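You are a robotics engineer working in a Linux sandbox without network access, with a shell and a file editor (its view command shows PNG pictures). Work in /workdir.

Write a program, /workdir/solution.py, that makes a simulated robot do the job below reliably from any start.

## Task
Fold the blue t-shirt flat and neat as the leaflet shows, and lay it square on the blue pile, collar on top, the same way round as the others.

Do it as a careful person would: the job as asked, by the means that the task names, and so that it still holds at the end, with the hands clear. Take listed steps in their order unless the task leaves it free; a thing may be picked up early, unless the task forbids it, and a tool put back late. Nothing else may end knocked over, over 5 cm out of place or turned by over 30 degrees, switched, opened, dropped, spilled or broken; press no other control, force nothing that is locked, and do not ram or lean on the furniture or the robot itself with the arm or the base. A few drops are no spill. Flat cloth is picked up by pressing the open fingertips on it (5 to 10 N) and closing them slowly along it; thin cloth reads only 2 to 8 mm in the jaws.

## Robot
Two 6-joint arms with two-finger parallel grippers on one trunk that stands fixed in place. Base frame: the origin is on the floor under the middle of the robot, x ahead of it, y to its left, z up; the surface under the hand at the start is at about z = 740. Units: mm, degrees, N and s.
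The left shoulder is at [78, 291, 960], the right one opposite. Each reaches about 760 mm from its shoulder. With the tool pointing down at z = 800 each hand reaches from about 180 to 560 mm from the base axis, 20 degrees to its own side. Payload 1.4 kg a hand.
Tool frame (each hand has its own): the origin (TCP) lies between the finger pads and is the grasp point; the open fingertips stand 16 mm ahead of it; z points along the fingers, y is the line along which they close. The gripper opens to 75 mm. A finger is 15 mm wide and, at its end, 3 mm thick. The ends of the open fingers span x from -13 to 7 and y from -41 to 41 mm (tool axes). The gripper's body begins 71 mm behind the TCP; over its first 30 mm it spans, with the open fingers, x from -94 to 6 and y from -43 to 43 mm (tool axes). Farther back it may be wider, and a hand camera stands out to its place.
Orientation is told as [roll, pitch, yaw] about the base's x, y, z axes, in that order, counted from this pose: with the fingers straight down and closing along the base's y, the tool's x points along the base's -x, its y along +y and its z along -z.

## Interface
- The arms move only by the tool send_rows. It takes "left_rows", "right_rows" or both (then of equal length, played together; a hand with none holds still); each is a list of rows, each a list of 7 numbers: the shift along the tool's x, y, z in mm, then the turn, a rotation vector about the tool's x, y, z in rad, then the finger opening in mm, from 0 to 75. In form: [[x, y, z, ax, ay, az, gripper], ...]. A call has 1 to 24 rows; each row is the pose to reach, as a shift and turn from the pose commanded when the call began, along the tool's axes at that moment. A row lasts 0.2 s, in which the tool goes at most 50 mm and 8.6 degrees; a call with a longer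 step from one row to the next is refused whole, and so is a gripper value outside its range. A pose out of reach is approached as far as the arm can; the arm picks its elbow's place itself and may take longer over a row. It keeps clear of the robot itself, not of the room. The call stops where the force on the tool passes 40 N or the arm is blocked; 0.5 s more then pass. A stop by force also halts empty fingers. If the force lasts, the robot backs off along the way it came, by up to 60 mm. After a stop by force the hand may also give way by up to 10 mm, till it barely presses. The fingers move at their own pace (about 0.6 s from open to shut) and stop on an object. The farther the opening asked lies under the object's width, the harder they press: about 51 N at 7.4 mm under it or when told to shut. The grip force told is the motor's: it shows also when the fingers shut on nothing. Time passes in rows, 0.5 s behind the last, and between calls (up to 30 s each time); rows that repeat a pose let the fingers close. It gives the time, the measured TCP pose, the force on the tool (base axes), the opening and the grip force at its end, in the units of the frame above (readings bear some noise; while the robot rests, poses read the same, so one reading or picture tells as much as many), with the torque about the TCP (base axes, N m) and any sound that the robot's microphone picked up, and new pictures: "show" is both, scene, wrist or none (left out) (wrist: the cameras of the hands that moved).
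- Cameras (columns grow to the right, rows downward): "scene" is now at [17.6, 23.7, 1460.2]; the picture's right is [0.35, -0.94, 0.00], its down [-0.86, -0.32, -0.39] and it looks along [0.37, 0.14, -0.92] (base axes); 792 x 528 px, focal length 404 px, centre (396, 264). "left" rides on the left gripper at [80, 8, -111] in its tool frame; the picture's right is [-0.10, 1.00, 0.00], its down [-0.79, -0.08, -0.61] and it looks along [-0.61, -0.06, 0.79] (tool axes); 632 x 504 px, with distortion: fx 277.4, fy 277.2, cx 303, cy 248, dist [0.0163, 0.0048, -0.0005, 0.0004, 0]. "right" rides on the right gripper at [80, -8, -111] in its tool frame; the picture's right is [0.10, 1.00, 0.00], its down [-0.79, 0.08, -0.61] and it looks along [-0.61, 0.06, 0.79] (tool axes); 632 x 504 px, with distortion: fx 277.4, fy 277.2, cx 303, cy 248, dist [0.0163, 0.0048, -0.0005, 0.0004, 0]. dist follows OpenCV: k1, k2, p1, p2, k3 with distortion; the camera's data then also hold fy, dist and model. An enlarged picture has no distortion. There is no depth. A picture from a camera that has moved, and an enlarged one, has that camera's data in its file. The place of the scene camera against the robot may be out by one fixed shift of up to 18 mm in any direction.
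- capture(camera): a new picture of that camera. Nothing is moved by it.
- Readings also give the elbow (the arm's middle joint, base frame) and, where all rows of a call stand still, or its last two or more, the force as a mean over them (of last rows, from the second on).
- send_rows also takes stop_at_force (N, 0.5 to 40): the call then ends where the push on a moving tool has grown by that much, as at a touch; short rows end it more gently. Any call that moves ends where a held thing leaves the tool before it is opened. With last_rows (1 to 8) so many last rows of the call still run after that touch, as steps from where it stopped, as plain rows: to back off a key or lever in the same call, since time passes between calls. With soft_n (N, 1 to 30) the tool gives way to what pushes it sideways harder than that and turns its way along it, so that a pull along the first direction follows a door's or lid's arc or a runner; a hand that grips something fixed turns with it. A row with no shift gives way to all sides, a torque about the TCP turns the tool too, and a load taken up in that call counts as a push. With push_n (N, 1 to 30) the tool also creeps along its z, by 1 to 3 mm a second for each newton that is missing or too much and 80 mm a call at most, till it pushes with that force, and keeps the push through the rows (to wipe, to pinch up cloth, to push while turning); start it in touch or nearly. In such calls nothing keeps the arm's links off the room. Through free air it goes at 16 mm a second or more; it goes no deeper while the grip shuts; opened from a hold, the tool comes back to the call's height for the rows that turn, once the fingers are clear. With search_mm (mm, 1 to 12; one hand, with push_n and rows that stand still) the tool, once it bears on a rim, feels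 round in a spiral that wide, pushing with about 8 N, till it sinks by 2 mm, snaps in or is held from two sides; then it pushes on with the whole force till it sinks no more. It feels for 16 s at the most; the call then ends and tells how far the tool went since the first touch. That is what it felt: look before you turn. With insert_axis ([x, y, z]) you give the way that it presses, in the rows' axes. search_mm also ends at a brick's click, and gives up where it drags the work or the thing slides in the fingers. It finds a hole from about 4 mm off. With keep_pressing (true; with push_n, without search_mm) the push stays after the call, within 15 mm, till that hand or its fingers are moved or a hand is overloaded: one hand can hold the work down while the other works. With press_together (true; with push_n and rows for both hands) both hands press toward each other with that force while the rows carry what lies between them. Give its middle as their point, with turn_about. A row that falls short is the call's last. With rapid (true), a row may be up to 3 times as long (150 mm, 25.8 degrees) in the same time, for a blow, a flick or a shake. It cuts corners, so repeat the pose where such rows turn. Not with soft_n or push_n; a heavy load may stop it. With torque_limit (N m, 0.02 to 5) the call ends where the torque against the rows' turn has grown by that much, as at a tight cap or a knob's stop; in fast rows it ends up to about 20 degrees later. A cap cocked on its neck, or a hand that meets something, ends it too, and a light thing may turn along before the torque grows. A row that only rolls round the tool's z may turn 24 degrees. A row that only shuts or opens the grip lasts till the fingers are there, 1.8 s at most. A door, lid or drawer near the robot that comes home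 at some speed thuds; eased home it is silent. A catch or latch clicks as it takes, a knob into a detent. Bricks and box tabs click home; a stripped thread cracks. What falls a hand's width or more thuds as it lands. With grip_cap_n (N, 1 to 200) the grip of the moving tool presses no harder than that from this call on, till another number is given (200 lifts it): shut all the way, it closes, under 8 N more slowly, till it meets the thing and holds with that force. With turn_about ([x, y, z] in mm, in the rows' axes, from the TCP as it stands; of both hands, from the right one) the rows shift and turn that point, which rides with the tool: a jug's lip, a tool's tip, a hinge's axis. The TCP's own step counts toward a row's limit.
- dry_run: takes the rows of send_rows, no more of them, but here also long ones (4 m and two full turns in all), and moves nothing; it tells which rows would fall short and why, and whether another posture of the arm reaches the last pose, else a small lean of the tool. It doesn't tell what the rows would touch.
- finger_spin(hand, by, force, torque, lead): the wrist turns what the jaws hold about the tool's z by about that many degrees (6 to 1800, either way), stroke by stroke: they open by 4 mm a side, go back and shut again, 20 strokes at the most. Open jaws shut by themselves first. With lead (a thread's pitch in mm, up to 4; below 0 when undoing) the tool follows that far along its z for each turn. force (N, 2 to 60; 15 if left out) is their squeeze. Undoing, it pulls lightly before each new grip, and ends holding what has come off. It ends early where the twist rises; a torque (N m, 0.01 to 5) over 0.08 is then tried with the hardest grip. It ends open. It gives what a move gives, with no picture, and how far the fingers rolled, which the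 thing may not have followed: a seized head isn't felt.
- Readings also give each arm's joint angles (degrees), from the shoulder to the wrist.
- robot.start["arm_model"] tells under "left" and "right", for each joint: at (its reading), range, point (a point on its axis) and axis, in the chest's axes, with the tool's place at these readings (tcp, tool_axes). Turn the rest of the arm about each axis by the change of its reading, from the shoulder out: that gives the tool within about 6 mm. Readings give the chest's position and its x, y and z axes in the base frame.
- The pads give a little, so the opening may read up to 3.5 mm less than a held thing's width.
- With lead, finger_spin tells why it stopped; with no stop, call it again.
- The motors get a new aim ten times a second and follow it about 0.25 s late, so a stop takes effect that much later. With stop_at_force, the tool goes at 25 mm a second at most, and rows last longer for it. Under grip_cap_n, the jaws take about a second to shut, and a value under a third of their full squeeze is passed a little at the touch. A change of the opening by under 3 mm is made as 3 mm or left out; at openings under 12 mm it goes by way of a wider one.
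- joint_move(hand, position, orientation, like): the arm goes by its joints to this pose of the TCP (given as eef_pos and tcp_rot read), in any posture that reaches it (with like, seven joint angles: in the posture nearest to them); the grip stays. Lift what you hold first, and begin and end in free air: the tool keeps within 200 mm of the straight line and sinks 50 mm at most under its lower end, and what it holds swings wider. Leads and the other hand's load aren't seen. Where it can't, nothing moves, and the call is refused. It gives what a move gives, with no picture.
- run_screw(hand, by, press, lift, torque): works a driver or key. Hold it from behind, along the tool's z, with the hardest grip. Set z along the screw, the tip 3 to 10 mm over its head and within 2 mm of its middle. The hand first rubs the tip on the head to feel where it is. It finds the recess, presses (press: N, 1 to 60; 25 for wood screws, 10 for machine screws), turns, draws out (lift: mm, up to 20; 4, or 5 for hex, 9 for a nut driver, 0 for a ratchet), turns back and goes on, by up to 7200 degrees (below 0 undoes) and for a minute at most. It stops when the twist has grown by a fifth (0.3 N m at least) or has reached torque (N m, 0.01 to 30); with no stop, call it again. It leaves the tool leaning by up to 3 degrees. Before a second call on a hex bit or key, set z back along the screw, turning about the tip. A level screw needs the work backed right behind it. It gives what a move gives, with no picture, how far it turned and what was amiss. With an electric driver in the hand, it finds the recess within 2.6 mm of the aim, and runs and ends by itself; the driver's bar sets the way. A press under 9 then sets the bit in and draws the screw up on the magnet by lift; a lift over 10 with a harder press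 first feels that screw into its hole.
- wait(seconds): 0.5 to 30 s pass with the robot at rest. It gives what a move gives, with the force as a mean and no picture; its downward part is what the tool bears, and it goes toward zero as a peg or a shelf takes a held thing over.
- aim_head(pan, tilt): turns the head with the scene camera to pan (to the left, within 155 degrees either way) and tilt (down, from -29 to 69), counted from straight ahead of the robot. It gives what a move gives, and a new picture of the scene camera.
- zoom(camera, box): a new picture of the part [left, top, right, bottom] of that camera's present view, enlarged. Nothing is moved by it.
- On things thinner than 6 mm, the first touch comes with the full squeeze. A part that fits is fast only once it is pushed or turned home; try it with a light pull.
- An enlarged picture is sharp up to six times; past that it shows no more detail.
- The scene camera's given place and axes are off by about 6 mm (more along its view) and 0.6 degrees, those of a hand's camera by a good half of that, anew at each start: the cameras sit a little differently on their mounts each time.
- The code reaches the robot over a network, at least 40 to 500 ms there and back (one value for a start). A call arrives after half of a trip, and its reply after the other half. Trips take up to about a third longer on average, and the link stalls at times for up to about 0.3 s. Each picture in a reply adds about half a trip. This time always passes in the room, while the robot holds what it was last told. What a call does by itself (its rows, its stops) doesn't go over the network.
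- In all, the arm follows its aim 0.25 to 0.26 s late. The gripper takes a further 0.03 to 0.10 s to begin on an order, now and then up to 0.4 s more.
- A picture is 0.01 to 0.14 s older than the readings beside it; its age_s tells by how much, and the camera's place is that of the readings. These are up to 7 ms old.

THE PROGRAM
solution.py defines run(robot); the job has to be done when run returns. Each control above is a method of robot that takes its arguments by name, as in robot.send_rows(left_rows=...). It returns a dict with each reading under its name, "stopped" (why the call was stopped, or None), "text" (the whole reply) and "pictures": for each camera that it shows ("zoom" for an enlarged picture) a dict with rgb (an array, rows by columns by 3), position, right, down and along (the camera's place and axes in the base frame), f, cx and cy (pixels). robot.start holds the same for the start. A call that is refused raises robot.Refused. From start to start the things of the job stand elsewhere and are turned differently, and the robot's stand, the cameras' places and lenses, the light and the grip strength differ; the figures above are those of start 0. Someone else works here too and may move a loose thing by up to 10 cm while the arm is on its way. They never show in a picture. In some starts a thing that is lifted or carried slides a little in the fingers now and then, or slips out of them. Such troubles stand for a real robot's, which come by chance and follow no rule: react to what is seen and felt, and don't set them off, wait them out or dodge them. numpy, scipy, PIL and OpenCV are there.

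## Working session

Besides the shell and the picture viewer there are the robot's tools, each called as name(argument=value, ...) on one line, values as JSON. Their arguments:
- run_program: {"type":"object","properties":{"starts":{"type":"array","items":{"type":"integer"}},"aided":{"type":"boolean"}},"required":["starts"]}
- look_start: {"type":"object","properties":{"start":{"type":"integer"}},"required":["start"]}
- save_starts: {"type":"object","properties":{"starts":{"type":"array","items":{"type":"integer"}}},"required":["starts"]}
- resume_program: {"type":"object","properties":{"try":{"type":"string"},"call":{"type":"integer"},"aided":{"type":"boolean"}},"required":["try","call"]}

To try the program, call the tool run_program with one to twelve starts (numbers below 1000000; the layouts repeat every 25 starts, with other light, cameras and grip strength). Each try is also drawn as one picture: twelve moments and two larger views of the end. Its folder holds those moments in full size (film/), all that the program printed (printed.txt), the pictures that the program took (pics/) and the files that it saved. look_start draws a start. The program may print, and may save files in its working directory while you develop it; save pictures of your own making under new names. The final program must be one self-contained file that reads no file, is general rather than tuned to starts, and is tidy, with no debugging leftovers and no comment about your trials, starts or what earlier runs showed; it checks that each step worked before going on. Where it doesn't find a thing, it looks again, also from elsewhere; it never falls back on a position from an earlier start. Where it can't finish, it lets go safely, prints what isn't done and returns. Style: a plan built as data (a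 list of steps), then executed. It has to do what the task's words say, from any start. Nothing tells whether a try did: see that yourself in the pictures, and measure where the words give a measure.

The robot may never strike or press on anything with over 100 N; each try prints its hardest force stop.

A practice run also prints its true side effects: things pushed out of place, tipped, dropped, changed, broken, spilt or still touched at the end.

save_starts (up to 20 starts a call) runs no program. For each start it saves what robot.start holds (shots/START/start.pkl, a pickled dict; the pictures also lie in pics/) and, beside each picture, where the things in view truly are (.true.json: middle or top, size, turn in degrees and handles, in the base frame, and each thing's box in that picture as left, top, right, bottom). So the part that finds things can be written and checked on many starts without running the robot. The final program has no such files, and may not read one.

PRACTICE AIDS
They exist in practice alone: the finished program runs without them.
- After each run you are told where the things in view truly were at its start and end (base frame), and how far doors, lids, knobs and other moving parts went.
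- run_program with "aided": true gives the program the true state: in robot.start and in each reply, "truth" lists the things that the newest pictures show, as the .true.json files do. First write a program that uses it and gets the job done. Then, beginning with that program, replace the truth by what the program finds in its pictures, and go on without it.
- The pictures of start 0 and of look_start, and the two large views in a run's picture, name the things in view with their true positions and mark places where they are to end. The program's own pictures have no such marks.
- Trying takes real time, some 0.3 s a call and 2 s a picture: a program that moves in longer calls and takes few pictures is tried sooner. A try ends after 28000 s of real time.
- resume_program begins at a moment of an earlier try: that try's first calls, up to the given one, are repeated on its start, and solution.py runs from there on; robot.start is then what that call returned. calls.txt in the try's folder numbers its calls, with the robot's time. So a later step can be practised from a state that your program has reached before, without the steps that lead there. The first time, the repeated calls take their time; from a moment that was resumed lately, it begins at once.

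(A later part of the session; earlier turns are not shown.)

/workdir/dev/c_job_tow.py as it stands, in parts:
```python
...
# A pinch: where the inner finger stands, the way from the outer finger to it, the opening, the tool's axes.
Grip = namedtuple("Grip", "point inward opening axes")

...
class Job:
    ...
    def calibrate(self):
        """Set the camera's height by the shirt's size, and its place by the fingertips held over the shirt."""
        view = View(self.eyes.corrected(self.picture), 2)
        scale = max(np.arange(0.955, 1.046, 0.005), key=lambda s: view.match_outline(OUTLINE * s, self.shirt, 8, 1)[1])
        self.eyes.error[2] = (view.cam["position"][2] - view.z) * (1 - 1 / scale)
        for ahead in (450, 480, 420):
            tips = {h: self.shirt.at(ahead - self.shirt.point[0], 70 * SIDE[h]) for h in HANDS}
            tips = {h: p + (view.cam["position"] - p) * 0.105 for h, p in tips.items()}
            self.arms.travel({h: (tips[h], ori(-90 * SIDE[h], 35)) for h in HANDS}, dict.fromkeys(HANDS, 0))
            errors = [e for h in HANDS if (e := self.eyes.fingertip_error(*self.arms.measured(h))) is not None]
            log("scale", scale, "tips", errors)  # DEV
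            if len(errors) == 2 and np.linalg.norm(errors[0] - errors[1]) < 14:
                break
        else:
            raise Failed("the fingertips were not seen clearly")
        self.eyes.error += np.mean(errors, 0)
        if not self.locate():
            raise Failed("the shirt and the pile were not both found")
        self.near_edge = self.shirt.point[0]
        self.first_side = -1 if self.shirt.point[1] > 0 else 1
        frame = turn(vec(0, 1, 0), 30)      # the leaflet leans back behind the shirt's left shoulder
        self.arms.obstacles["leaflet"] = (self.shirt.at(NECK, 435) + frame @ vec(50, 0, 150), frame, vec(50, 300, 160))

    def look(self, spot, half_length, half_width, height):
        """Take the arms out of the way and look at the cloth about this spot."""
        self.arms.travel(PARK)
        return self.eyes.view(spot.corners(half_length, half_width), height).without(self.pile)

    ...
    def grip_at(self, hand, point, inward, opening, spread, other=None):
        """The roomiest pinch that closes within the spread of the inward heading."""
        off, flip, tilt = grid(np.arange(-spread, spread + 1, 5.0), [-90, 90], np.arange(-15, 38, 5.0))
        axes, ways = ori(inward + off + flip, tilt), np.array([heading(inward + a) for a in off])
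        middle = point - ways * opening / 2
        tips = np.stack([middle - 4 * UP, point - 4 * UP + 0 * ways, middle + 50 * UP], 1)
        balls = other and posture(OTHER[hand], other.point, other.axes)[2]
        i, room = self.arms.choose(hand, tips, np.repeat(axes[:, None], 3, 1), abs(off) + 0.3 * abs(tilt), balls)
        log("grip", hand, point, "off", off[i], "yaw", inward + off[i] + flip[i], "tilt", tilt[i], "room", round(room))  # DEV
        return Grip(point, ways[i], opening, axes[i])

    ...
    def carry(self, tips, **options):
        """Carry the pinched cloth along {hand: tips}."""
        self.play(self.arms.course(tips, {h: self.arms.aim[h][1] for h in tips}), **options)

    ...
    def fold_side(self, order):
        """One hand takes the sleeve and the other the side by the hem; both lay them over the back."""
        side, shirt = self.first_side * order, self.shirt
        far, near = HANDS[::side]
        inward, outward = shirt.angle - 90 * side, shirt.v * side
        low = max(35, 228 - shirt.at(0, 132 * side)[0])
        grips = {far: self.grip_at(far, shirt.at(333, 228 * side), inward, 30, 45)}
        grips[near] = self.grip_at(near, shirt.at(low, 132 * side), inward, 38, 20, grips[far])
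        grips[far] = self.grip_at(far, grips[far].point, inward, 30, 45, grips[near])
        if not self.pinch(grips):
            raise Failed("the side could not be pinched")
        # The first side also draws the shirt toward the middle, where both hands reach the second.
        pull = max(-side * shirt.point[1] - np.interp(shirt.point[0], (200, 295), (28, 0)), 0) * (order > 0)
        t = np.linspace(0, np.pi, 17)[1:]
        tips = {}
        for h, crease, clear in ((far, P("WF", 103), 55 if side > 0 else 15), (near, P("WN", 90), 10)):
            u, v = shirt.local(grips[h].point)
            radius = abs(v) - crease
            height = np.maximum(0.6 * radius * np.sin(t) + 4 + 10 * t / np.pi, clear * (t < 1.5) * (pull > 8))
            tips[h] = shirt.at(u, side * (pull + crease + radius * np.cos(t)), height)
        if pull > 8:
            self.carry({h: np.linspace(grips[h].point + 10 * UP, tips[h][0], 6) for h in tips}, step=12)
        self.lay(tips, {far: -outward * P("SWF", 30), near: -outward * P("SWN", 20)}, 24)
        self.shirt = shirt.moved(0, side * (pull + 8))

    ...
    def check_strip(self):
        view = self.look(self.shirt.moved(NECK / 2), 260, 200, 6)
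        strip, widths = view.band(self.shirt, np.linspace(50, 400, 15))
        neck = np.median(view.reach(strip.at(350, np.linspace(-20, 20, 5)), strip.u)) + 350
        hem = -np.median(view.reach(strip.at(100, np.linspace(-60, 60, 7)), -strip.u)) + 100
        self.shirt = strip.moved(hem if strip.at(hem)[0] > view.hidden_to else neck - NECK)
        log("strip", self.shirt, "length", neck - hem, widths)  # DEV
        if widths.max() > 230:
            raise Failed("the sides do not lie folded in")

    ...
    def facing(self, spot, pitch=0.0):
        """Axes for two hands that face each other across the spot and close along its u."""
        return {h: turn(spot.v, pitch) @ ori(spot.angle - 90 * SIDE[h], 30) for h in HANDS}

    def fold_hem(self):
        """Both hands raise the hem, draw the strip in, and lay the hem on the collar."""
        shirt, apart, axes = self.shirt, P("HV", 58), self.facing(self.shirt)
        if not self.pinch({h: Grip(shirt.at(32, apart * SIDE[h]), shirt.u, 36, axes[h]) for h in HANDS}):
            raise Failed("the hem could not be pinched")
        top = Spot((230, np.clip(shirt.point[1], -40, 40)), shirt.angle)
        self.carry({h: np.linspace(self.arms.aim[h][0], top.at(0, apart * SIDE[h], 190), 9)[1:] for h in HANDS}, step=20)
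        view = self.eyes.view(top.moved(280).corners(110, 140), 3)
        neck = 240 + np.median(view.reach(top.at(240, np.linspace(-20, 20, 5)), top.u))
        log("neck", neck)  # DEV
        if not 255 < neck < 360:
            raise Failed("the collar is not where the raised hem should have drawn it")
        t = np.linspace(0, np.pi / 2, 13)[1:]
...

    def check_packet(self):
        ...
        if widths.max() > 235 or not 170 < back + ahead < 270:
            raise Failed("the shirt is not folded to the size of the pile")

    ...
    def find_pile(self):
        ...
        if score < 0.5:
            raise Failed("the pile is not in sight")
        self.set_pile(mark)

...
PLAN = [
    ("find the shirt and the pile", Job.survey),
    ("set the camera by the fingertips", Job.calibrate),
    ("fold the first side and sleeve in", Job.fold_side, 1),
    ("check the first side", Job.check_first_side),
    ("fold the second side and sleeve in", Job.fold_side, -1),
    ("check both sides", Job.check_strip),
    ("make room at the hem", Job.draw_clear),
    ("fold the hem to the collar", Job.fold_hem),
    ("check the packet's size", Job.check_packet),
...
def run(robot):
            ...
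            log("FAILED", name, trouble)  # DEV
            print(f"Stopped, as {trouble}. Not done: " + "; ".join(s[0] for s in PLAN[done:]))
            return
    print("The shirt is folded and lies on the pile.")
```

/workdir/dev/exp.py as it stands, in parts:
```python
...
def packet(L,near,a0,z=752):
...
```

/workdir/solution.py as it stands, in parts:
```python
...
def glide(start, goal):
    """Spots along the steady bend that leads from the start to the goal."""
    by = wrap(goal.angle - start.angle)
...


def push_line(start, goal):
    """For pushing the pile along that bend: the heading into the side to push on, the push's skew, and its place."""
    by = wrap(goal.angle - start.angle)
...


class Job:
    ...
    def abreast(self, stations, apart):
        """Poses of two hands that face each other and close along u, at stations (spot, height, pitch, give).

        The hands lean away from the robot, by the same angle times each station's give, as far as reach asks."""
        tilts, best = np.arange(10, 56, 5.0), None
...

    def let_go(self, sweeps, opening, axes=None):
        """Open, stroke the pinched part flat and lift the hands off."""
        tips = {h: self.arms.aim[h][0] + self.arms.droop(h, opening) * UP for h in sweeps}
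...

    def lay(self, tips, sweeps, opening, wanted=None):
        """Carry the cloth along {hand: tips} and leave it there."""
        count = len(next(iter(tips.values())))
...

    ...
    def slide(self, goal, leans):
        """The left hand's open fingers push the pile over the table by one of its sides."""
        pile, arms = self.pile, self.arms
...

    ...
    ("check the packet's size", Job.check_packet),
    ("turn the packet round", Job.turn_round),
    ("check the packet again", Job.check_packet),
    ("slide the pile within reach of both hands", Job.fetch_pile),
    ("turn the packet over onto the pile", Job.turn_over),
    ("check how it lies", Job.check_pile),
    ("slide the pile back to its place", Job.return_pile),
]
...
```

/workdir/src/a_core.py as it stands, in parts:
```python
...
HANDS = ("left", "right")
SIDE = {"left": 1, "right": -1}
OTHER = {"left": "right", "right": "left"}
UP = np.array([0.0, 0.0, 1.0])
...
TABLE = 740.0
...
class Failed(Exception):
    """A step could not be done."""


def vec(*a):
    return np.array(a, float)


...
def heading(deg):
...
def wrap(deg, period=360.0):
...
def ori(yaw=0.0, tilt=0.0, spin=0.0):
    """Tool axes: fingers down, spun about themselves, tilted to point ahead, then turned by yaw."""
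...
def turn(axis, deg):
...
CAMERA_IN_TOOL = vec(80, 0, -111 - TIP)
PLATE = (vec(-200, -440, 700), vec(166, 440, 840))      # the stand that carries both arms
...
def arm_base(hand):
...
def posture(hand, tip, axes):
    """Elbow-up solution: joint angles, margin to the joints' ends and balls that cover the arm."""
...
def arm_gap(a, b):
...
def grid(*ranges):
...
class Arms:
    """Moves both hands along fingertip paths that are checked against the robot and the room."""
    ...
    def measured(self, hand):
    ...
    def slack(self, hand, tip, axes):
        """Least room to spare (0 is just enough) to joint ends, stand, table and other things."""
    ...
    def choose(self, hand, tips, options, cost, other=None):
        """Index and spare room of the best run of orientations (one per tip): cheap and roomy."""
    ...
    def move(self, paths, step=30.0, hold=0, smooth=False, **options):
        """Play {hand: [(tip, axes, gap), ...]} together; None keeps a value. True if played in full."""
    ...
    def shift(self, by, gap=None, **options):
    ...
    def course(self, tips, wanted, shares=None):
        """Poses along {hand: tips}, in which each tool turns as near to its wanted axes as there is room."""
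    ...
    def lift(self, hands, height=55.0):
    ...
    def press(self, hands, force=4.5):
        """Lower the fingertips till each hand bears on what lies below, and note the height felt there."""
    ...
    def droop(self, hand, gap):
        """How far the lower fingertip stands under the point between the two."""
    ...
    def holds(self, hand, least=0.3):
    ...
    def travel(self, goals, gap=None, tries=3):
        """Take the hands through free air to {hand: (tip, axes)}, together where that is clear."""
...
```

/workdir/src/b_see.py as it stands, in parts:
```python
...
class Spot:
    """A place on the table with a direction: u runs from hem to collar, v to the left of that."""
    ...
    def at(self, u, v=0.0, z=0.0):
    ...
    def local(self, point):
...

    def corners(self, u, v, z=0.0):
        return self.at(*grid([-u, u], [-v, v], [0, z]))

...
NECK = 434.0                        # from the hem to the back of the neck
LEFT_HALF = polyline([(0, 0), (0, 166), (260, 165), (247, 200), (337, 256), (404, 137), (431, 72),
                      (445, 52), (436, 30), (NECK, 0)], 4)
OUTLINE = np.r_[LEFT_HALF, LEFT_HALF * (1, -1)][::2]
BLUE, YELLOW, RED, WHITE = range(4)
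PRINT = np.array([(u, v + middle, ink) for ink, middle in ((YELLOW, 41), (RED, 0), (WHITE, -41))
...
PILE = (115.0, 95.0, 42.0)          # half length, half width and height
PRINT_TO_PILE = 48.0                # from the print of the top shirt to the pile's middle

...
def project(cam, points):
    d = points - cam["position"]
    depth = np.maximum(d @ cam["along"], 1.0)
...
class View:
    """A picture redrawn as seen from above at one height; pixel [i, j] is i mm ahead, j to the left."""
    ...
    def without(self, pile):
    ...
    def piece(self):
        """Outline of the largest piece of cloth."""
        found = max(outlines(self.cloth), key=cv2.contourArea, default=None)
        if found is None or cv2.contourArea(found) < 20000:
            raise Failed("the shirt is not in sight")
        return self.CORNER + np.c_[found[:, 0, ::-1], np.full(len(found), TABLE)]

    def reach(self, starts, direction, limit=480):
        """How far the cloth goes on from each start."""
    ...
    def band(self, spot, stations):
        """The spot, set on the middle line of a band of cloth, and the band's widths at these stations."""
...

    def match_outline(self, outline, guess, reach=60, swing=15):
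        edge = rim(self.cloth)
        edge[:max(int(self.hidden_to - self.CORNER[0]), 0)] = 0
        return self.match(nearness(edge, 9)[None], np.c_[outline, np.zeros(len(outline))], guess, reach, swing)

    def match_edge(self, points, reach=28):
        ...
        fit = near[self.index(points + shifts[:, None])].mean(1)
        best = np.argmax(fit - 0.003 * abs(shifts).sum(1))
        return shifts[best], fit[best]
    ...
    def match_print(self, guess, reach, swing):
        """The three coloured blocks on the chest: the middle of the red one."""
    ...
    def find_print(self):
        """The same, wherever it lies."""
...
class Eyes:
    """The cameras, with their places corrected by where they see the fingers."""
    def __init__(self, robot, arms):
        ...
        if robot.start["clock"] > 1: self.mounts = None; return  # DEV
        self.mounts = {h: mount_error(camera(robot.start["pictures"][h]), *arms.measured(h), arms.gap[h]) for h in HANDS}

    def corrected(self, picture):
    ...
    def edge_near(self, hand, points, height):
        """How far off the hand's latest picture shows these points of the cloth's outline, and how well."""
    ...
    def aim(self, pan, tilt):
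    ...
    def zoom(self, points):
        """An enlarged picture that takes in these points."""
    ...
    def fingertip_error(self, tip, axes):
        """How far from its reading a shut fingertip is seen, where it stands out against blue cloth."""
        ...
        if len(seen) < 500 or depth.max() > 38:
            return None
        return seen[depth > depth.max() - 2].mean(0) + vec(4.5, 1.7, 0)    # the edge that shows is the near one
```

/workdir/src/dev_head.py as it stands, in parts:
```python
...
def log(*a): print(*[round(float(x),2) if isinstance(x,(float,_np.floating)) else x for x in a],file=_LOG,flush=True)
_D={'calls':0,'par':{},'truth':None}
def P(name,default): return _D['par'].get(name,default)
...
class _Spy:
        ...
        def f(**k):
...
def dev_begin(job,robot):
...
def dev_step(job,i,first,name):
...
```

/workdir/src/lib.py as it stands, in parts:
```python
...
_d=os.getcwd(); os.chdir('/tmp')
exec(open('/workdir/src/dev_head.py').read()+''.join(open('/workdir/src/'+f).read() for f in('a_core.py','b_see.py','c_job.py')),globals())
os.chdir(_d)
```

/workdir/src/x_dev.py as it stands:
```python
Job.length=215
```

View /workdir/pics/m.png

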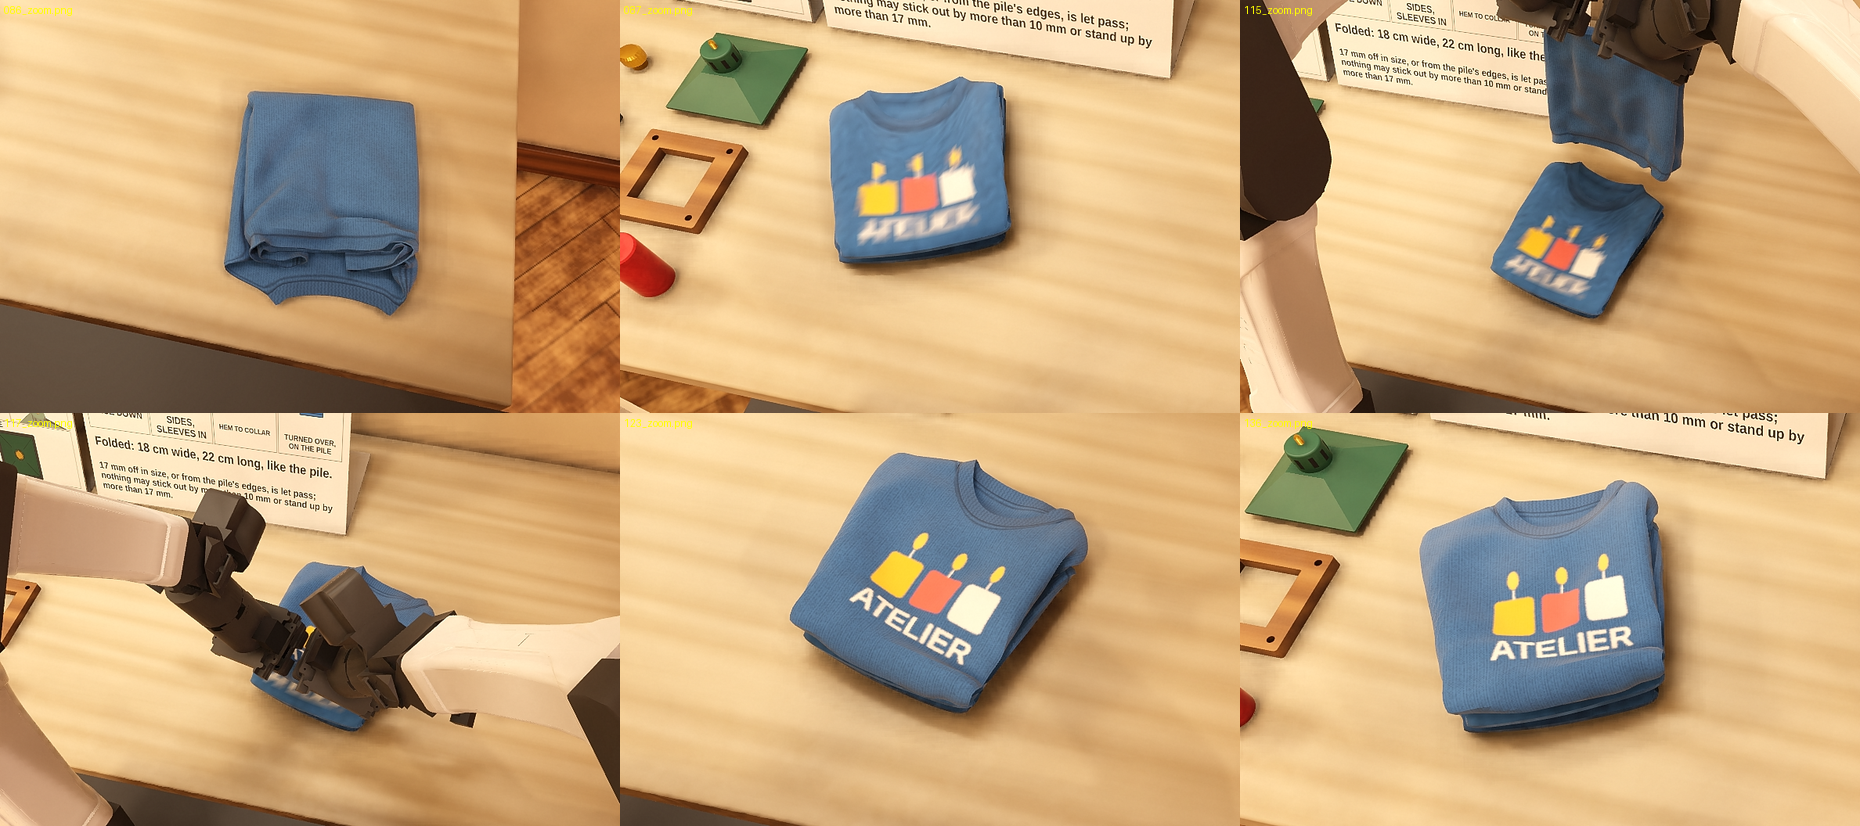

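```bash
cd /workdir/src; cat > c_job.py <<'E'


# ---------------------------------------------------------------- the job

PARK = {h: (vec(130, 520 * SIDE[h], 965), ori(60 * SIDE[h])) for h in HANDS}
HEAD_POSES = [(12, 64), (25, 58), (0, 58)]
WORK_AREA = Spot((465, 100), 0).corners(295, 500)
GYRATION = 120.0                    # mean radius at which the table bears the pile
PACKET_Y, LANDING_Y = -75.0, 175.0  # where packet and pile lie side by side for both hands
TRIES = 3

# A pinch: where the inner finger stands, the way from the outer finger to it, the opening, the tool's axes.
Grip = namedtuple("Grip", "point inward opening axes")


def glide(start, goal):
    """Spots along the steady bend that leads from the start to the goal."""
    by = wrap(goal.angle - start.angle)
    chord = goal.point - start.point
    share = np.linspace(0, 1, int(np.linalg.norm(chord) / 15) + 2)
    length = share * np.sinc(share * by / 360) / np.sinc(by / 360)
    return [Spot(start.point + turn(UP, (s - 1) * by / 2) @ chord * k, start.angle + s * by) for s, k in zip(share, length)]


def push_line(start, goal):
    """For pushing the pile along that bend: the heading into the side to push on, the push's skew, and its place."""
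    by = wrap(goal.angle - start.angle)
    u, v = start.moved(0, 0, by / 2).local(goal.point)
    side = 90 * round(np.degrees(np.arctan2(v, u)) / 90)
    skew = np.arctan2(v, u) - np.radians(side)
    lever = GYRATION**2 * np.radians(by) / max(np.hypot(u, v), 1)
    return side, np.degrees(skew), -(lever + PILE[side // 90 % 2] * np.sin(np.clip(skew, -0.2, 0.2)))


class Job:
    def __init__(self, robot):
        self.arms = Arms(robot)
        self.eyes = Eyes(robot, self.arms)
        self.picture = None                         # of the whole work area
        self.shirt = None                           # at the hem's middle
        self.first_hem = self.first_side = None     # the hem's x as found, and the side that is folded first
        self.loose = ["sleeve", "hem"]              # of the side that is being folded
        self.outline = None                         # (u, v) round the strip, later round the packet
        self.off_middle = 0.0                       # the collar's v on the strip
        self.packet = self.length = None            # at its middle
        self.pile = self.home = None                # at its middle: now, and where it belongs
        self.top, self.print_to_pile = PILE[2], (PRINT_TO_PILE, 0, 0)

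    # ------------------------------------------------------------ finding things

    def survey(self):
        self.arms.travel(PARK)
        for pose in HEAD_POSES:
            self.eyes.aim(*pose)
            self.picture = self.eyes.zoom(WORK_AREA)
            if self.locate():
                return

    def locate(self):
        cam = self.eyes.corrected(self.picture)
        mark, score = View(cam, self.top).find_print()
        log("pile", mark, score)  # DEV
        if score < 0.5:
            return False
        self.set_pile(mark.moved(*self.print_to_pile))
        view = View(cam, 2).without(self.pile)
        piece = view.piece()
        if piece is None:
            return False
        self.shirt, score = view.match_outline(OUTLINE, Spot((piece.min(0) + piece.max(0)) / 2, 0).moved(-NECK / 2))
        log("shirt", self.shirt, score)  # DEV
        self.first_hem, self.first_side = self.shirt.point[0], -1 if self.shirt.point[1] > 0 else 1
        frame = turn(vec(0, 1, 0), 30)      # the leaflet leans back behind the shirt's left shoulder
        self.arms.obstacles["leaflet"] = (self.shirt.at(NECK, 435) + frame @ vec(50, 0, 150), frame, vec(50, 300, 160))
        return score > 0.4

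    def set_pile(self, spot):
        self.pile = spot
        self.arms.obstacles["pile"] = (spot.point, turn(UP, spot.angle), vec(*PILE[:2], self.top))

    def calibrate(self):
        """Set the camera's height by the shirt's size, and its place by the fingertips held over the shirt."""
        view = View(self.eyes.corrected(self.picture), 2)
        scale = max(np.arange(0.955, 1.046, 0.005), key=lambda s: view.match_outline(OUTLINE * s, self.shirt, 8, 1)[1])
        self.eyes.error[2] += (view.cam["position"][2] - view.z) * (1 - 1 / scale)
        for ahead in (430, 460, 400):
            tips = {h: self.shirt.at(ahead - self.shirt.point[0], 70 * SIDE[h]) for h in HANDS}
            tips = {h: p + (view.cam["position"] - p) * 0.105 for h, p in tips.items()}
            axes = {h: turn(vec(0, 1, 0), 12) @ ori(-90 * SIDE[h], 35) for h in HANDS}
            self.arms.travel({h: (tips[h], axes[h]) for h in HANDS}, dict.fromkeys(HANDS, 0))
            errors = [e for h in HANDS if (e := self.eyes.fingertip_error(*self.arms.measured(h))) is not None]
            log("scale", scale, "tips", errors)  # DEV
            if len(errors) == 2 and np.linalg.norm(errors[0] - errors[1]) < 32:
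                self.eyes.error += np.mean(errors, 0)
                return
        print("The fingertips were not seen clearly; going on with the camera's given place.")

    def look(self, spot, half_length, half_width, height):
        """Take the arms out of the way and look at the cloth about this spot."""
        self.arms.travel(PARK)
        return self.eyes.view(spot.corners(half_length, half_width), height).without(self.pile)

    def seen_pile(self):
        """Where the print on its top shirt shows the pile to be, or None."""
        view = self.eyes.view(self.pile.corners(250, 250), self.top)
        mark, score = view.match_print(self.pile.moved(*-np.array(self.print_to_pile)), 120, 45)
        log("pile", mark.moved(*self.print_to_pile), score)  # DEV
        return mark.moved(*self.print_to_pile) if score > 0.55 else None

    def find_pile(self):
        self.arms.travel(PARK)
        for pose in HEAD_POSES[1:] + HEAD_POSES[:1]:
            if spot := self.seen_pile():
                return self.set_pile(spot)
            self.eyes.aim(*pose)
        raise Failed("the pile is not in sight")

    def pile_moved(self):
        """A glance past the arms: True if the pile is not where it was."""
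        spot = self.seen_pile()
        moved = spot is not None and not spot.near(self.pile, 15, 8)
        if moved:
            self.set_pile(spot)
        return moved

    def find_packet(self):
        """Measure the folded shirt on the table. True if it has about the pile's size."""
        view = self.look(self.packet, 230, 230, 20)
        piece = view.piece()
        if piece is None:
            raise Failed("the shirt is not in sight")
        middle, sides, angle = cv2.minAreaRect(piece[:, :2].astype(np.float32))
        spot = Spot(middle, self.packet.angle + wrap(angle + 90 * (sides[1] > sides[0]) - self.packet.angle, 180))
        spot, widths = view.band(spot, np.linspace(-80, 60, 11))
        across = spot.at(0, np.linspace(-60, 60, 13))
        fold, collar = np.median(view.reach(across, -spot.u)), view.reach(across, spot.u).max()
        self.length = fold + collar - P("LB", 6)
        self.packet = spot.moved(self.length / 2 - fold)
        self.outline = np.c_[self.packet.local(piece[::4])]
        log("packet", self.packet, "length", self.length, widths)  # DEV
        return widths.max() < 235 and 170 < self.length < 270

    # ------------------------------------------------------------ taking and leaving cloth

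    def grip_at(self, hand, point, inward, opening, spread, other=None):
        """The roomiest pinch that closes within the spread of the inward heading."""
        off, flip, tilt = grid(np.arange(-spread, spread + 1, 5.0), [-90, 90], np.arange(-35, 38, 5.0))
        axes, ways = ori(inward + off + flip, tilt), np.array([heading(inward + a) for a in off])
        eye = axes @ CAMERA_IN_TOOL     # the stand must not hide the fingertips from the hand's camera
        hidden = PLATE[1][0] - point[0] + 18 - eye[:, 0] * np.minimum(85 / eye[:, 2], 1)
        middle = point - ways * opening / 2
        tips = np.stack([middle - 4 * UP, point - 4 * UP + 0 * ways, middle + 50 * UP], 1)
        balls = other and posture(OTHER[hand], other.point, other.axes)[2]
        cost = abs(off) + 0.3 * abs(tilt) + 500 * (hidden > 8) + 0.5 * np.maximum(hidden + 15, 0)
        i, room = self.arms.choose(hand, tips, np.repeat(axes[:, None], 3, 1), cost, balls)
        log("grip", hand, point, "off", off[i], "yaw", inward + off[i] + flip[i], "tilt", tilt[i], "room", round(room))  # DEV
        return Grip(point, ways[i], opening, axes[i])

    def sight(self, hand, point, outline, height):
        """How far from its expected place the hand's own camera shows the outline near this point."""
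        offset, score = self.eyes.edge_near(hand, outline[np.linalg.norm(outline - point, axis=1) < 105], height)
        log("sighted", hand, offset[:2], score)  # DEV
        _D.setdefault("sights", []).append((hand, point, outline, height, self.arms.last["pictures"][hand], self.eyes.mounts)); _pk.dump(_D["sights"], open("sights.pkl", "wb"))  # DEV
        if score < 0.12:
            raise Missed("the cloth's edge is not where it was seen")
        return offset

    def pinch(self, grips, outline, thickness, force=4.5):
        """Press the open fingertips on the cloth and draw the outer ones in. Gives each hand's sighted offset."""
        arms, hands = self.arms, list(grips)
        middle = {h: g.point - g.inward * g.opening / 2 for h, g in grips.items()}
        arms.travel({h: (middle[h] + (thickness + 50) * UP, grips[h].axes) for h in hands}, dict.fromkeys(hands, 75))
        arms.move({h: [(middle[h] + (thickness + 16 + arms.droop(h, 75)) * UP, None, None)] for h in hands}, show="wrist")
        offsets = {h: self.sight(h, grips[h].point, outline, thickness / 2) for h in hands}
        for attempt in range(3):
            spots = {h: middle[h] + offsets[h] + 4 * attempt * grips[h].inward + arms.droop(h, grips[h].opening) * UP
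                     for h in hands}
            arms.move({h: [(spots[h] + z * UP, None, grips[h].opening) for z in (thickness + 14, thickness + 14, 9 + thickness / 5)]
                       for h in hands})
            arms.press(hands, force + 2.5 * attempt)
            shares = np.minimum(np.arange(1, 10) / 7, 1)
            arms.move({h: [(arms.aim[h][0] + grips[h].inward * grips[h].opening / 2 * s, None, grips[h].opening * (1 - s))
                           for s in shares] for h in hands})
            hands = [h for h in hands if not arms.holds(h, 1.3 - 0.4 * attempt)]
            if not hands:
                return offsets
            log("MISSED", hands)  # DEV
            arms.shift(dict.fromkeys(hands, 25 * UP), gap=20)
        raise Missed("the cloth could not be pinched")

    def play(self, poses, **options):
        if not self.arms.move(poses, **options) or not all(map(self.arms.holds, poses)):
            raise Missed("the cloth was not carried all the way")

    def carry(self, tips, **options):
        """Carry the pinched cloth along {hand: tips}."""
        self.play(self.arms.course(tips, {h: self.arms.aim[h][1] for h in tips}), **options)

    def abreast(self, stations, apart):
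        """Poses of two hands that face each other and close along u, at stations (spot, height, pitch, give).

        The hands lean away from the robot, by the same angle times each station's give, as far as reach asks."""
        tilts, best = np.arange(10, 56, 5.0), None
        tips = {h: np.array([spot.at(0, apart * SIDE[h], z) for spot, z, *_ in stations]) for h in HANDS}
        for lean in range(0, 61, 10):
            axes = {h: np.stack([turn(spot.v, pitch - give * lean) @ ori(np.clip(spot.angle, -14, 20) - 90 * SIDE[h], tilts)
                                 for spot, _, pitch, give in stations], 1) for h in HANDS}
            (left, left_balls), (right, right_balls) = (self.arms.slack(h, tips[h], axes[h]) for h in HANDS)
            room = np.minimum(np.minimum.outer(left.min(-1), right.min(-1)),
                              arm_gap(left_balls[:, None], right_balls).min(-1) - 10)
            merit = np.minimum(room, 12) - 0.1 * (np.add.outer(abs(tilts - 30), abs(tilts - 30)) + lean)
            picks = np.unravel_index(merit.argmax(), merit.shape)
            if best is None or merit.max() > best[0]:
                best = merit.max(), {h: list(zip(tips[h], axes[h][i])) for h, i in zip(HANDS, picks)}
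                note = tilts[list(picks)], lean, round(room[picks])  # DEV
        log("abreast", *note[:2], "room", note[2])  # DEV
        return best[1]

    def let_go(self, sweeps, opening):
        """Open, stroke the pinched part flat and lift the hands off."""
        tips = {h: self.arms.aim[h][0] + self.arms.droop(h, opening) * UP for h in sweeps}
        self.arms.move({h: [(tips[h], None, opening)] * 2 + [(tips[h] + by, None, None)] for h, by in sweeps.items()}, step=12)
        self.arms.lift(list(sweeps))

    def lay(self, tips, sweeps, opening, wanted=None):
        """Carry the cloth along {hand: tips} and leave it there."""
        count = len(next(iter(tips.values())))
        poses = self.arms.course({h: np.r_[tips[h], [tips[h][-1] + sweeps[h]]] for h in tips},
                                 wanted or {h: self.arms.aim[h][1] for h in tips},
                                 np.minimum(np.arange(1, count + 2) / count, 1))
        self.play({h: poses[h][:-1] for h in poses})
        self.let_go(sweeps, opening)

    def withdraw(self):
        """Put down what is held, open the hands and take them out of the way."""
        arms = self.arms
        holding = [h for h in HANDS if arms.holds(h) and arms.aim[h][0][2] > TABLE + 90]
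        if holding:
            arms.move(arms.course({h: np.linspace(arms.aim[h][0], (*arms.aim[h][0][:2], TABLE + 80), 6)[1:] for h in holding},
                                  {h: arms.aim[h][1] for h in holding}))
        arms.shift(dict.fromkeys(HANDS, 0 * UP), gap=30, hold=2)
        if low := [h for h in HANDS if arms.aim[h][0][2] < TABLE + 110]:
            arms.lift(low, 70)
        arms.travel(PARK)

    def twirl(self, start, goal, height):
        """One hand's open fingertips bear on the packet, and slide and turn it from the start to the goal."""
        arms, choices = self.arms, []
        share = np.linspace(0, 1, 26)
        tips = start.at(0, 0, height) + np.outer(share, goal.point - start.point)
        way, first = grid([-1, 1], np.arange(-180, 180, 10.0))
        by = way * (way * (goal.angle - start.angle) % 360)
        by += np.clip(by / 3, -P("LAG", 15), P("LAG", 15))      # the cloth trails the fingers
        axes = ori(first[:, None] + np.outer(by, share))
        for h in HANDS:
            i, room = arms.choose(h, tips, axes, abs(by) / 10 + abs(wrap(first + by / 2 - goal.angle, 180)) / 30)
            choices.append((min(room, 15) - abs(by[i]) / 10, h, i))
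        _, hand, i = max(choices)
        log("twirl", hand, by[i], "first", first[i], "room", _ + abs(by[i]) / 10)  # DEV
        arms.travel({hand: (tips[0] + 60 * UP, axes[i, 0])}, {hand: 75})
        arms.move({hand: [(tips[0], None, None)]})
        arms.press([hand], P("TF", 4))
        tips[:, 2] = arms.aim[hand][0][2]
        arms.move({hand: [(tip, a, None) for tip, a in zip(tips, axes[i])]}, step=12, smooth=True)
        arms.lift([hand], 70)

    # ------------------------------------------------------------ sides and sleeves in

    def fold_side(self, order):
        """One hand takes the sleeve and the other the side by the hem; both lay them over the back."""
        side, shirt = self.first_side * order, self.shirt
        far, near = HANDS[::side]
        inward, outward = shirt.angle - 90 * side, shirt.v * side
        corner = shirt.at(max(P("UN", 20), 190 - shirt.at(0, 132 * side)[0]), 133 * side)
        sleeve = self.grip_at(far, shirt.at(330, 226 * side), inward, 30, 45)
        hem = self.grip_at(near, corner, inward, 34, 20, sleeve)
        parts = {"sleeve": (far, self.grip_at(far, sleeve.point, inward, 30, 45, hem)), "hem": (near, hem)}
        grips = dict(parts[name] for name in self.loose)
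        self.pinch(grips, shirt.at(*(LEFT_HALF[LEFT_HALF[:, 1] > 105] * (1, side)).T), 4, 5.5)
        # The first side also draws the shirt toward the middle, where both hands reach the second.
        pull = max(-side * shirt.point[1] - np.interp(shirt.point[0], (200, 295), (28, 0)), 0) * (order > 0 and len(grips) > 1)
        t, tips = np.linspace(0, np.pi, P("N", 32) + 1)[1:], {}
        arcs = {far: (P("DF", 248), P("HF", 95), 55 if side > 0 else 15), near: (P("DN", 62), P("HN", 32), 10)}
        for h in grips:
            way, arch, clear = arcs[h]
            height = np.maximum(arch * np.sin(t) + 3 + 12 * t / np.pi, clear * (t < 1.5) * (pull > 8))
            start = self.arms.measured(h)[0] * (1, 1, 0) + self.arms.ground[h] * UP
            tips[h] = start + np.outer(pull + way / 2 * (np.cos(t) - 1), outward) + np.outer(height, UP)
        if pull > 8:
            self.carry({h: np.linspace(self.arms.measured(h)[0] + 8 * UP, tips[h][0], 6) for h in tips}, step=12)
        self.shirt = shirt.moved(0, side * (pull + 8))
        self.lay(tips, {h: -outward * (25 if h == far else 20) for h in tips}, 24)

    def side_is_in(self, order):
        side = self.first_side * order
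        view = self.look(self.shirt.moved(NECK / 2), 300, 320, 4)
        kept = (OUTLINE[:, 1] * self.first_side < 70) if order > 0 else (abs(OUTLINE[:, 1]) < 75)
        self.shirt, score = view.match_outline(OUTLINE[kept], self.shirt, *((110, 15) if order > 0 else (40, 6)))
        stations = np.linspace(60, 400, 18)
        edge = view.reach(self.shirt.at(stations), self.shirt.v * side)
        log("half", self.shirt, score, edge[::2])  # DEV
        if score < 0.3:
            raise Failed("the shirt's outline is no longer recognised")
        self.loose = [name for name, part in (("sleeve", stations > 250), ("hem", stations < 150)) if edge[part].max() > 135]
        if self.loose:
            return False
        self.loose = ["sleeve", "hem"]
        return order > 0 or self.find_strip(view)

    def find_strip(self, view=None):
        """Measure the shirt with both sides in. True if it is a strip."""
        view = view or self.look(self.shirt.moved(NECK / 2), 300, 250, 4)
        strip, widths = view.band(self.shirt, np.linspace(60, 390, 15))
        collar, _ = view.match_outline(COLLAR, strip, 50, 0, 0)
        ahead, self.off_middle = strip.local(collar.point)
        hem = 100 - np.median(view.reach(strip.at(100, np.linspace(-60, 60, 7)), -strip.u))
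        self.shirt = strip.moved(hem if strip.at(hem)[0] > view.hidden_to else ahead)
        self.outline = np.c_[self.shirt.local(view.piece()[::4])]
        log("strip", self.shirt, "length", ahead + NECK - hem, "off", self.off_middle, _, widths)  # DEV
        if widths.max() > 235:
            raise Failed("the sides do not lie folded in")
        return True

    def too_near(self, line):
        return line - self.shirt.at(0, vec(-70, 70))[:, 0].min()

    def draw_clear(self, line):
        """Slide the shirt away by its neck till its hem lies at this x, so that the hands have room there."""
        short = self.too_near(line)
        if short < 10:
            return
        start, choices = self.shirt.at(NECK - 26), []
        tips = self.shirt.at(*grid(NECK - 26 + vec(0, short), [0], [0, 50]))
        tilt, spin = grid(np.arange(0, 61, 5.0), np.arange(-90, 91, 15.0))
        for h in HANDS:
            way = start - arm_base(h)
            axes = ori(np.degrees(np.arctan2(way[1], way[0])), tilt, spin)
            i, room = self.arms.choose(h, tips, np.repeat(axes[:, None], 4, 1), 0.3 * tilt + 0.05 * abs(spin))
            choices.append((min(room, 15) - tilt[i] / 10, h, axes[i]))
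        _, hand, axes = max(choices)
        log("drag", hand, short, "room", _)  # DEV
        self.arms.travel({hand: (start + 50 * UP, axes)}, {hand: 0})
        self.arms.move({hand: [(start + 9 * UP, None, None)]})
        self.arms.press([hand], 4)
        self.arms.shift({hand: (short + 4) * self.shirt.u}, step=8)
        self.arms.lift([hand])
        self.shirt = self.shirt.moved(short)

    def corner_is_clear(self, line):
        return self.side_is_in(1) and self.too_near(line) < 20

    def hem_is_clear(self, line):
        return self.find_strip() and self.too_near(line) < 14

    # ------------------------------------------------------------ hem to collar

    def facing(self, spot, pitch=0.0):
        """Axes for two hands that face each other across the spot and close along its u."""
        return {h: turn(spot.v, pitch) @ ori(spot.angle - 90 * SIDE[h], 30) for h in HANDS}

    def fold_hem(self):
        """Both hands raise the hem, draw the strip in, and lay the hem on the collar."""
        shirt, axes = self.shirt, self.facing(self.shirt)
        across = {h: P("HV", 58) * SIDE[h] for h in HANDS}
        offsets = self.pinch({h: Grip(shirt.at(32, across[h]), shirt.u, 36, axes[h]) for h in HANDS},
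                             shirt.at(*self.outline.T), 14)
        top = Spot((230, np.clip(shirt.point[1], -40, 40)), shirt.angle)
        tops = {h: top.at(0, across[h]) + offsets[h] for h in HANDS}
        self.carry({h: np.linspace(self.arms.aim[h][0], tops[h] + 190 * UP, 9)[1:] for h in HANDS}, step=20)
        view = self.eyes.view(top.moved(260).corners(130, 150), 4)
        lying, score = view.match_outline(self.outline[self.outline[:, 0] > 330], top.moved(305 - NECK), 50, 9)
        log("collar", np.array(top.local(lying.at(NECK))), lying.angle - top.angle, score)  # DEV
        end = lying.moved(self.outline[:, 0].max() - P("HS", 49))
        t = np.linspace(0, np.pi / 2, 13)[1:]
        self.packet = end.moved(-62)
        self.lay({h: tops[h] + np.outer(np.sin(t), end.at(0, across[h]) - top.at(0, across[h]))
                  + np.outer(30 + 160 * np.cos(t), UP) for h in HANDS},
                 dict.fromkeys(HANDS, 25 * end.u), 24, self.facing(end, 15))

    def hem_is_up(self):
        if self.packet is None:
            return not self.find_strip()
        if not self.find_packet():
            raise Failed("the shirt is not folded to the size of the pile")
        return True

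    # ------------------------------------------------------------ turned over, on the pile

    def turned(self):
        return Spot((max(self.first_hem + 105, 385), PACKET_Y), 177)

    def turn_round(self):
        """Turn the packet so that its fold lies away from the robot."""
        self.twirl(self.packet, self.turned(), 14)
        self.packet = self.turned()

    def is_turned(self):
        if not self.find_packet():
            raise Failed("the folded shirt has come undone")
        return self.packet.near(self.turned(), 35, 16)

    def slide(self, goal, leans):
        """The left hand's open fingers push the pile over the table by one of its sides."""
        pile, arms = self.pile, self.arms
        side, _, offset = push_line(pile, goal)
        half, across = PILE[:2][::-1 if side % 180 else 1]
        offset = np.clip(offset, 58 - across, across - 58)
        faces = [s.moved(0, 0, side).moved(-half - P("PG", 6), offset) for s in glide(pile, goal)]
        tips = np.array([faces[0].at(-24)] + [f.point for f in faces])
        lean, spin, roll = grid(leans, [0, 180], [0, -5, 5, -10, 10])
        axes = ori(np.array([f.angle for f in faces[:1] + faces]), lean[:, None], spin[:, None])
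        axes = np.array([[turn(f.u, r) for f in faces[:1] + faces] for r in roll]) @ axes
        del arms.obstacles["pile"]
        i, room = arms.choose("left", tips, axes, 0.3 * abs(lean - leans[0]) + (180 - spin) / 30 + 2 * abs(roll))
        log("slide", pile, goal, "side", side, "skew", _, "offset", offset, "lean", lean[i], "spin", spin[i], "roll", roll[i], "room", round(room))  # DEV
        self.set_pile(pile)
        if room < -12:
            raise Failed("the hand has no room to slide the pile")
        arms.travel({"left": (tips[0] + (self.top + 45) * UP, axes[i, 0])}, {"left": 75})
        if self.pile_moved():
            raise Missed("the pile has been moved")
        arms.move({"left": [(tips[0] + (7 + arms.droop("left", 75)) * UP, None, None)]}, step=20)
        arms.press(["left"], 3)
        if arms.ground["left"] > TABLE + 19:
            raise Missed("the fingers came down on something beside the pile")
        self.home = self.home or pile
        tips[:, 2] = arms.measured("left")[0][2] + P("PH", 6)
        arms.move({"left": [(tip, a, None) for tip, a in zip(tips, axes[i])]}, step=16, smooth=True)
        self.set_pile(goal)
        arms.move({"left": [(tips[-1] - 24 * faces[-1].u + z * UP, None, None) for z in (0, self.top + 45)]})

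    def fetch_pile(self):
        """The pile stands beyond the right hand's reach: slide it nearer, to where a straight push brings it."""
        def effort(spot):
            _, skew, offset = push_line(self.pile, spot)
            return (skew / 3) ** 2 + (offset / 45) ** 2 + ((spot.point[0] - 410) / 60) ** 2 + ((spot.angle + 3) / 12) ** 2
        self.find_pile()
        spots = [Spot((x, LANDING_Y), angle) for x in self.first_hem + np.arange(120, 290, 5) for angle in range(-24, 21, 2)]
        self.slide(min(spots, key=effort), [0, -10, 10, -20, 20, -30])

    def pile_is_near(self):
        self.find_pile()
        return self.pile.point[1] < LANDING_Y + 50 and abs(self.pile.angle) < 35

    def way_over(self, fold, depth):
        """Both hands' poses from the pinch at the fold, up, and down onto the pile from its collar's end."""
        end = self.pile.moved(depth - self.length / 2 + P("DU", 0), P("DV", 0))
        high = PILE[2] + self.length - depth + P("CLR", 18)
        t = np.linspace(0, 1, 13)
        along, height = 100 * (2 - np.sin(t * np.pi / 2) - t), PILE[2] + P("EZ", 22) + 72 * (np.cos(t * np.pi / 2) + 1 - t)
        stations = [(fold.moved(-depth), 0, 8, 0), (fold.moved(-depth - 20), 80, 8, 0.2),
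                    (fold.moved(-depth - 50), high, 0, 0.7), (end.moved(205), high, 0, 1)]
        stations += [(end.moved(a), z, -P("EP", 10) * s, 1 - s) for a, z, s in zip(along, height, t)]
        return self.abreast(stations, P("FV", 60))

    def turn_over(self):
        """Both hands lift the packet by its fold and lay it on the pile, face up."""
        def sighted(first, last):
            return {h: [(tip + offsets[h], axes, None) for tip, axes in poses[h][first:last]] for h in HANDS}
        fold, opening = Spot(self.packet.at(-self.length / 2), wrap(self.packet.angle + 180)), P("FO", 44)
        poses = self.way_over(fold, opening - 8)
        offsets = self.pinch({h: Grip(poses[h][0][0], -fold.u, opening, poses[h][0][1]) for h in HANDS},
                             self.packet.at(*self.outline.T), 40)
        self.packet = None
        self.play(sighted(1, 4), step=25, hold=1)
        if self.pile_moved():
            poses = self.way_over(fold, opening - 8)
        self.play(sighted(3, None))
        self.let_go(dict.fromkeys(HANDS, -P("SW", 25) * self.pile.u), P("REL", 30))

    def find_on_pile(self):
        """Find the packet on the pile by its print."""
        self.arms.travel(PARK)
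        mark, score = self.eyes.view(self.pile.corners(190, 190), PILE[2] + THICK).match_print(self.pile, 90, 40)
        self.packet = mark.moved(P("PU", 143) - self.length / 2, -self.off_middle)
        log("on pile", np.array(self.pile.local(self.packet.point)), wrap(mark.angle - self.pile.angle), score)  # DEV
        if score < 0.5:
            raise Failed("the shirt does not lie face up on the pile")
        self.top, self.print_to_pile = PILE[2] + THICK, (*mark.local(self.pile.point), self.pile.angle - mark.angle)
        self.set_pile(self.pile)

    def is_over(self):
        if self.packet is not None:
            return not self.find_packet()
        self.find_on_pile()
        return True

    def square_up(self):
        if not self.packet.near(self.pile, P("SQ", 7), 3):
            self.twirl(self.packet, self.pile, self.top - 8)

    def is_square(self):
        self.find_on_pile()
        return self.packet.near(self.pile, P("SQ2", 100), 30)

    def return_pile(self):
        self.slide(self.home, P("RL", [20, 30, 10]))

    def pile_is_home(self):
        self.find_pile()
        log("home", np.array(self.home.local(self.pile.point)), self.pile.angle - self.home.angle)  # DEV
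        return self.pile.near(self.home, 25, 14)

    def perform(self, step):
        """Act and check, again while the check finds things as they were."""
        reason = "it did not come out right"
        for _ in range(TRIES):
            try:
                step.act(self, *step.arguments)
            except Missed as trouble:
                log("RETRY", trouble)  # DEV
                reason = trouble
                self.withdraw()
            if step.check(self, *step.arguments):
                return
            log("AGAIN", step.name)  # DEV
        raise Failed(reason)


Step = namedtuple("Step", "name act check arguments", defaults=[()])

PLAN = [
    Step("find the shirt and the pile", Job.survey, Job.locate),
    Step("set the camera by the fingertips", Job.calibrate, Job.locate),
    Step("fold the first side and sleeve in", Job.fold_side, Job.side_is_in, (1,)),
    Step("make room at the other corner", Job.draw_clear, Job.corner_is_clear, (184,)),
    Step("fold the second side and sleeve in", Job.fold_side, Job.side_is_in, (-1,)),
    Step("make room at the hem", Job.draw_clear, Job.hem_is_clear, (228,)),
    Step("fold the hem to the collar", Job.fold_hem, Job.hem_is_up),
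    Step("turn the packet round", Job.turn_round, Job.is_turned),
    Step("slide the pile within reach of both hands", Job.fetch_pile, Job.pile_is_near),
    Step("turn the packet over onto the pile", Job.turn_over, Job.is_over),
    Step("square it on the pile", Job.square_up, Job.is_square),
    Step("slide the pile back to its place", Job.return_pile, Job.pile_is_home),
]


def run(robot):
    job = Job(robot)
    first = dev_begin(job, robot)  # DEV
    for done, step in enumerate(PLAN):
        if dev_step(job, done, first, step.name): continue  # DEV
        try:
            job.perform(step)
        except (Failed, robot.Refused) as trouble:
            log("FAILED", step.name, trouble)  # DEV
            print(f"Stopped, as {trouble}. Not done: " + "; ".join(s.name for s in PLAN[done:]))
            job.withdraw()
            return
    print("The shirt is folded and lies on the pile.")
E
python3 - <<'E'
s=open('a_core.py').read()
s=s.replace('''    """A step could not be done."""
''','''    """A step could not be done."""


class Missed(Failed):
    """An action went wrong in a way that another look and try may mend."""
''')
open('a_core.py','w').write(s)
s=open('b_see.py').read()
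s=s.replace('''    def corners(self, u, v, z=0.0):''','''    def near(self, other, distance, angle):
        return np.linalg.norm(self.point - other.point) < distance and abs(wrap(self.angle - other.angle)) < angle

    def corners(self, u, v, z=0.0):''')
s=s.replace('''BLUE, YELLOW, RED, WHITE = range(4)''','''COLLAR = OUTLINE[(OUTLINE[:, 0] > 400) & (abs(OUTLINE[:, 1]) < 75)]
BLUE, YELLOW, RED, WHITE = range(4)''')
s=s.replace('''PRINT_TO_PILE = 48.0 ''','''THICK = 24.0                        # of the folded shirt at its print
PRINT_TO_PILE = 48.0 ''')
s=s.replace('''            raise Failed("the shirt is not in sight")
''','''            return None
''').replace('"""Outline of the largest piece of cloth."""','"""Outline of the largest piece of cloth, or None."""')
s=s.replace("def match_outline(self, outline, guess, reach=60, swing=15):","def match_outline(self, outline, guess, reach=60, swing=15, turn_step=3.0):")
s=s.replace("np.zeros(len(outline))], guess, reach, swing)","np.zeros(len(outline))], guess, reach, swing, turn_step)")
s=s.replace("fit - 0.003 * abs(shifts)","fit - 0.002 * abs(shifts)")
open('b_see.py','w').write(s)
E
cat /workdir/dev/fake.py; echo > x_dev.py
```

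```text
import pickle,json,numpy as np,sys
from scipy.spatial.transform import Rotation as Ro
D=np.diag([-1.,1,-1])
class Fake:
    class Refused(Exception): pass
    def __init__(s,k,G):
        s.G=G; s.start=pickle.load(open(f'/workdir/shots/{k}/start.pkl','rb'))
        s.T=[t for c in['scene','left','right'] for t in json.load(open(f'/workdir/shots/{k}/pics/000_{c}.true.json'))['things']]
        s.start['truth']=s.T; s.t=0; s.gap={h:75 for h in('left','right')}; s.bad={}
        s.c={h:(np.array(s.start[h+'_eef_pos']),Ro.from_euler('xyz',s.start[h+'_tcp_rot'],degrees=True).as_matrix()@D) for h in('left','right')}
    def rep(s):
        r=dict(s.start); r['text']=''; r['clock']=round(s.t,1)
        for h,(p,R) in s.c.items():
            pen=max(0,742-(p+16*R[:,2])[2]); r[h+'_eef_pos']=list(p+[0,0,pen*.8]); r[h+'_tcp_rot']=list(Ro.from_matrix(R@D).as_euler('xyz',degrees=True))
            r[h+'_force']=[0,0,round(pen*1.3,1)]; r[h+'_finger_gap']=max(3,s.gap[h]); r[h+'_mean force']=r[h+'_force']
        return r
    def send_rows(s,left_rows=None,right_rows=None,**k):
        c0=dict(s.c); rows={h:r for h,r in(('left',left_rows),('right',right_rows)) if r}; n=len(list(rows.values())[0]); assert n<=24
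        for i in range(n):
            for h,r in rows.items():
                p0,R0=c0[h]; p=p0+R0@r[i][:3]; R=R0@Ro.from_rotvec(r[i][3:6]).as_matrix()
                assert np.linalg.norm(p-s.c[h][0])<=50 and s.G['angle_between'](R,s.c[h][1])<=8.6,(np.linalg.norm(p-s.c[h][0]),s.G['angle_between'](R,s.c[h][1]))
                s.c[h]=(p,R); s.gap[h]=r[i][6]
            P={h:s.G['posture'](h,p+16*R[:,2],R) for h,(p,R) in s.c.items()}; rad=s.G['RADII']
            chk={'arms':s.G['arm_gap'](P['left'][2],P['right'][2])-5}
            for h in P:
                chk[h+' joint']=P[h][1]; chk[h+' plate']=(s.G['box_gap'](P[h][2][8:],*s.G['PLATE'])-rad[8:]).min()-5; chk[h+' table']=(P[h][2][8:-1,2]-rad[8:-1]).min()-740
            for a,v in chk.items():
                if v<0: k=(a,int(s.t//10)*10); s.bad[k]=min(s.bad.get(k,0),round(float(v),1))
            s.t+=.2
        s.t+=.9; return s.rep()
    def __getattr__(s,n): return lambda *a,**k: s.rep()
if __name__=='__main__':
    G={}; exec(compile(open('/workdir/solution.py').read(),'solution.py','exec'),G)
    for k in sys.argv[1:]:
        f=Fake(k,G); import time; t=time.time()
        try: G['run'](f)
        except G['Failed'] as e: print('Failed',e)
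        print('start',k,'sim t',round(f.t),'cpu',round(time.time()-t,1),f.bad)
```

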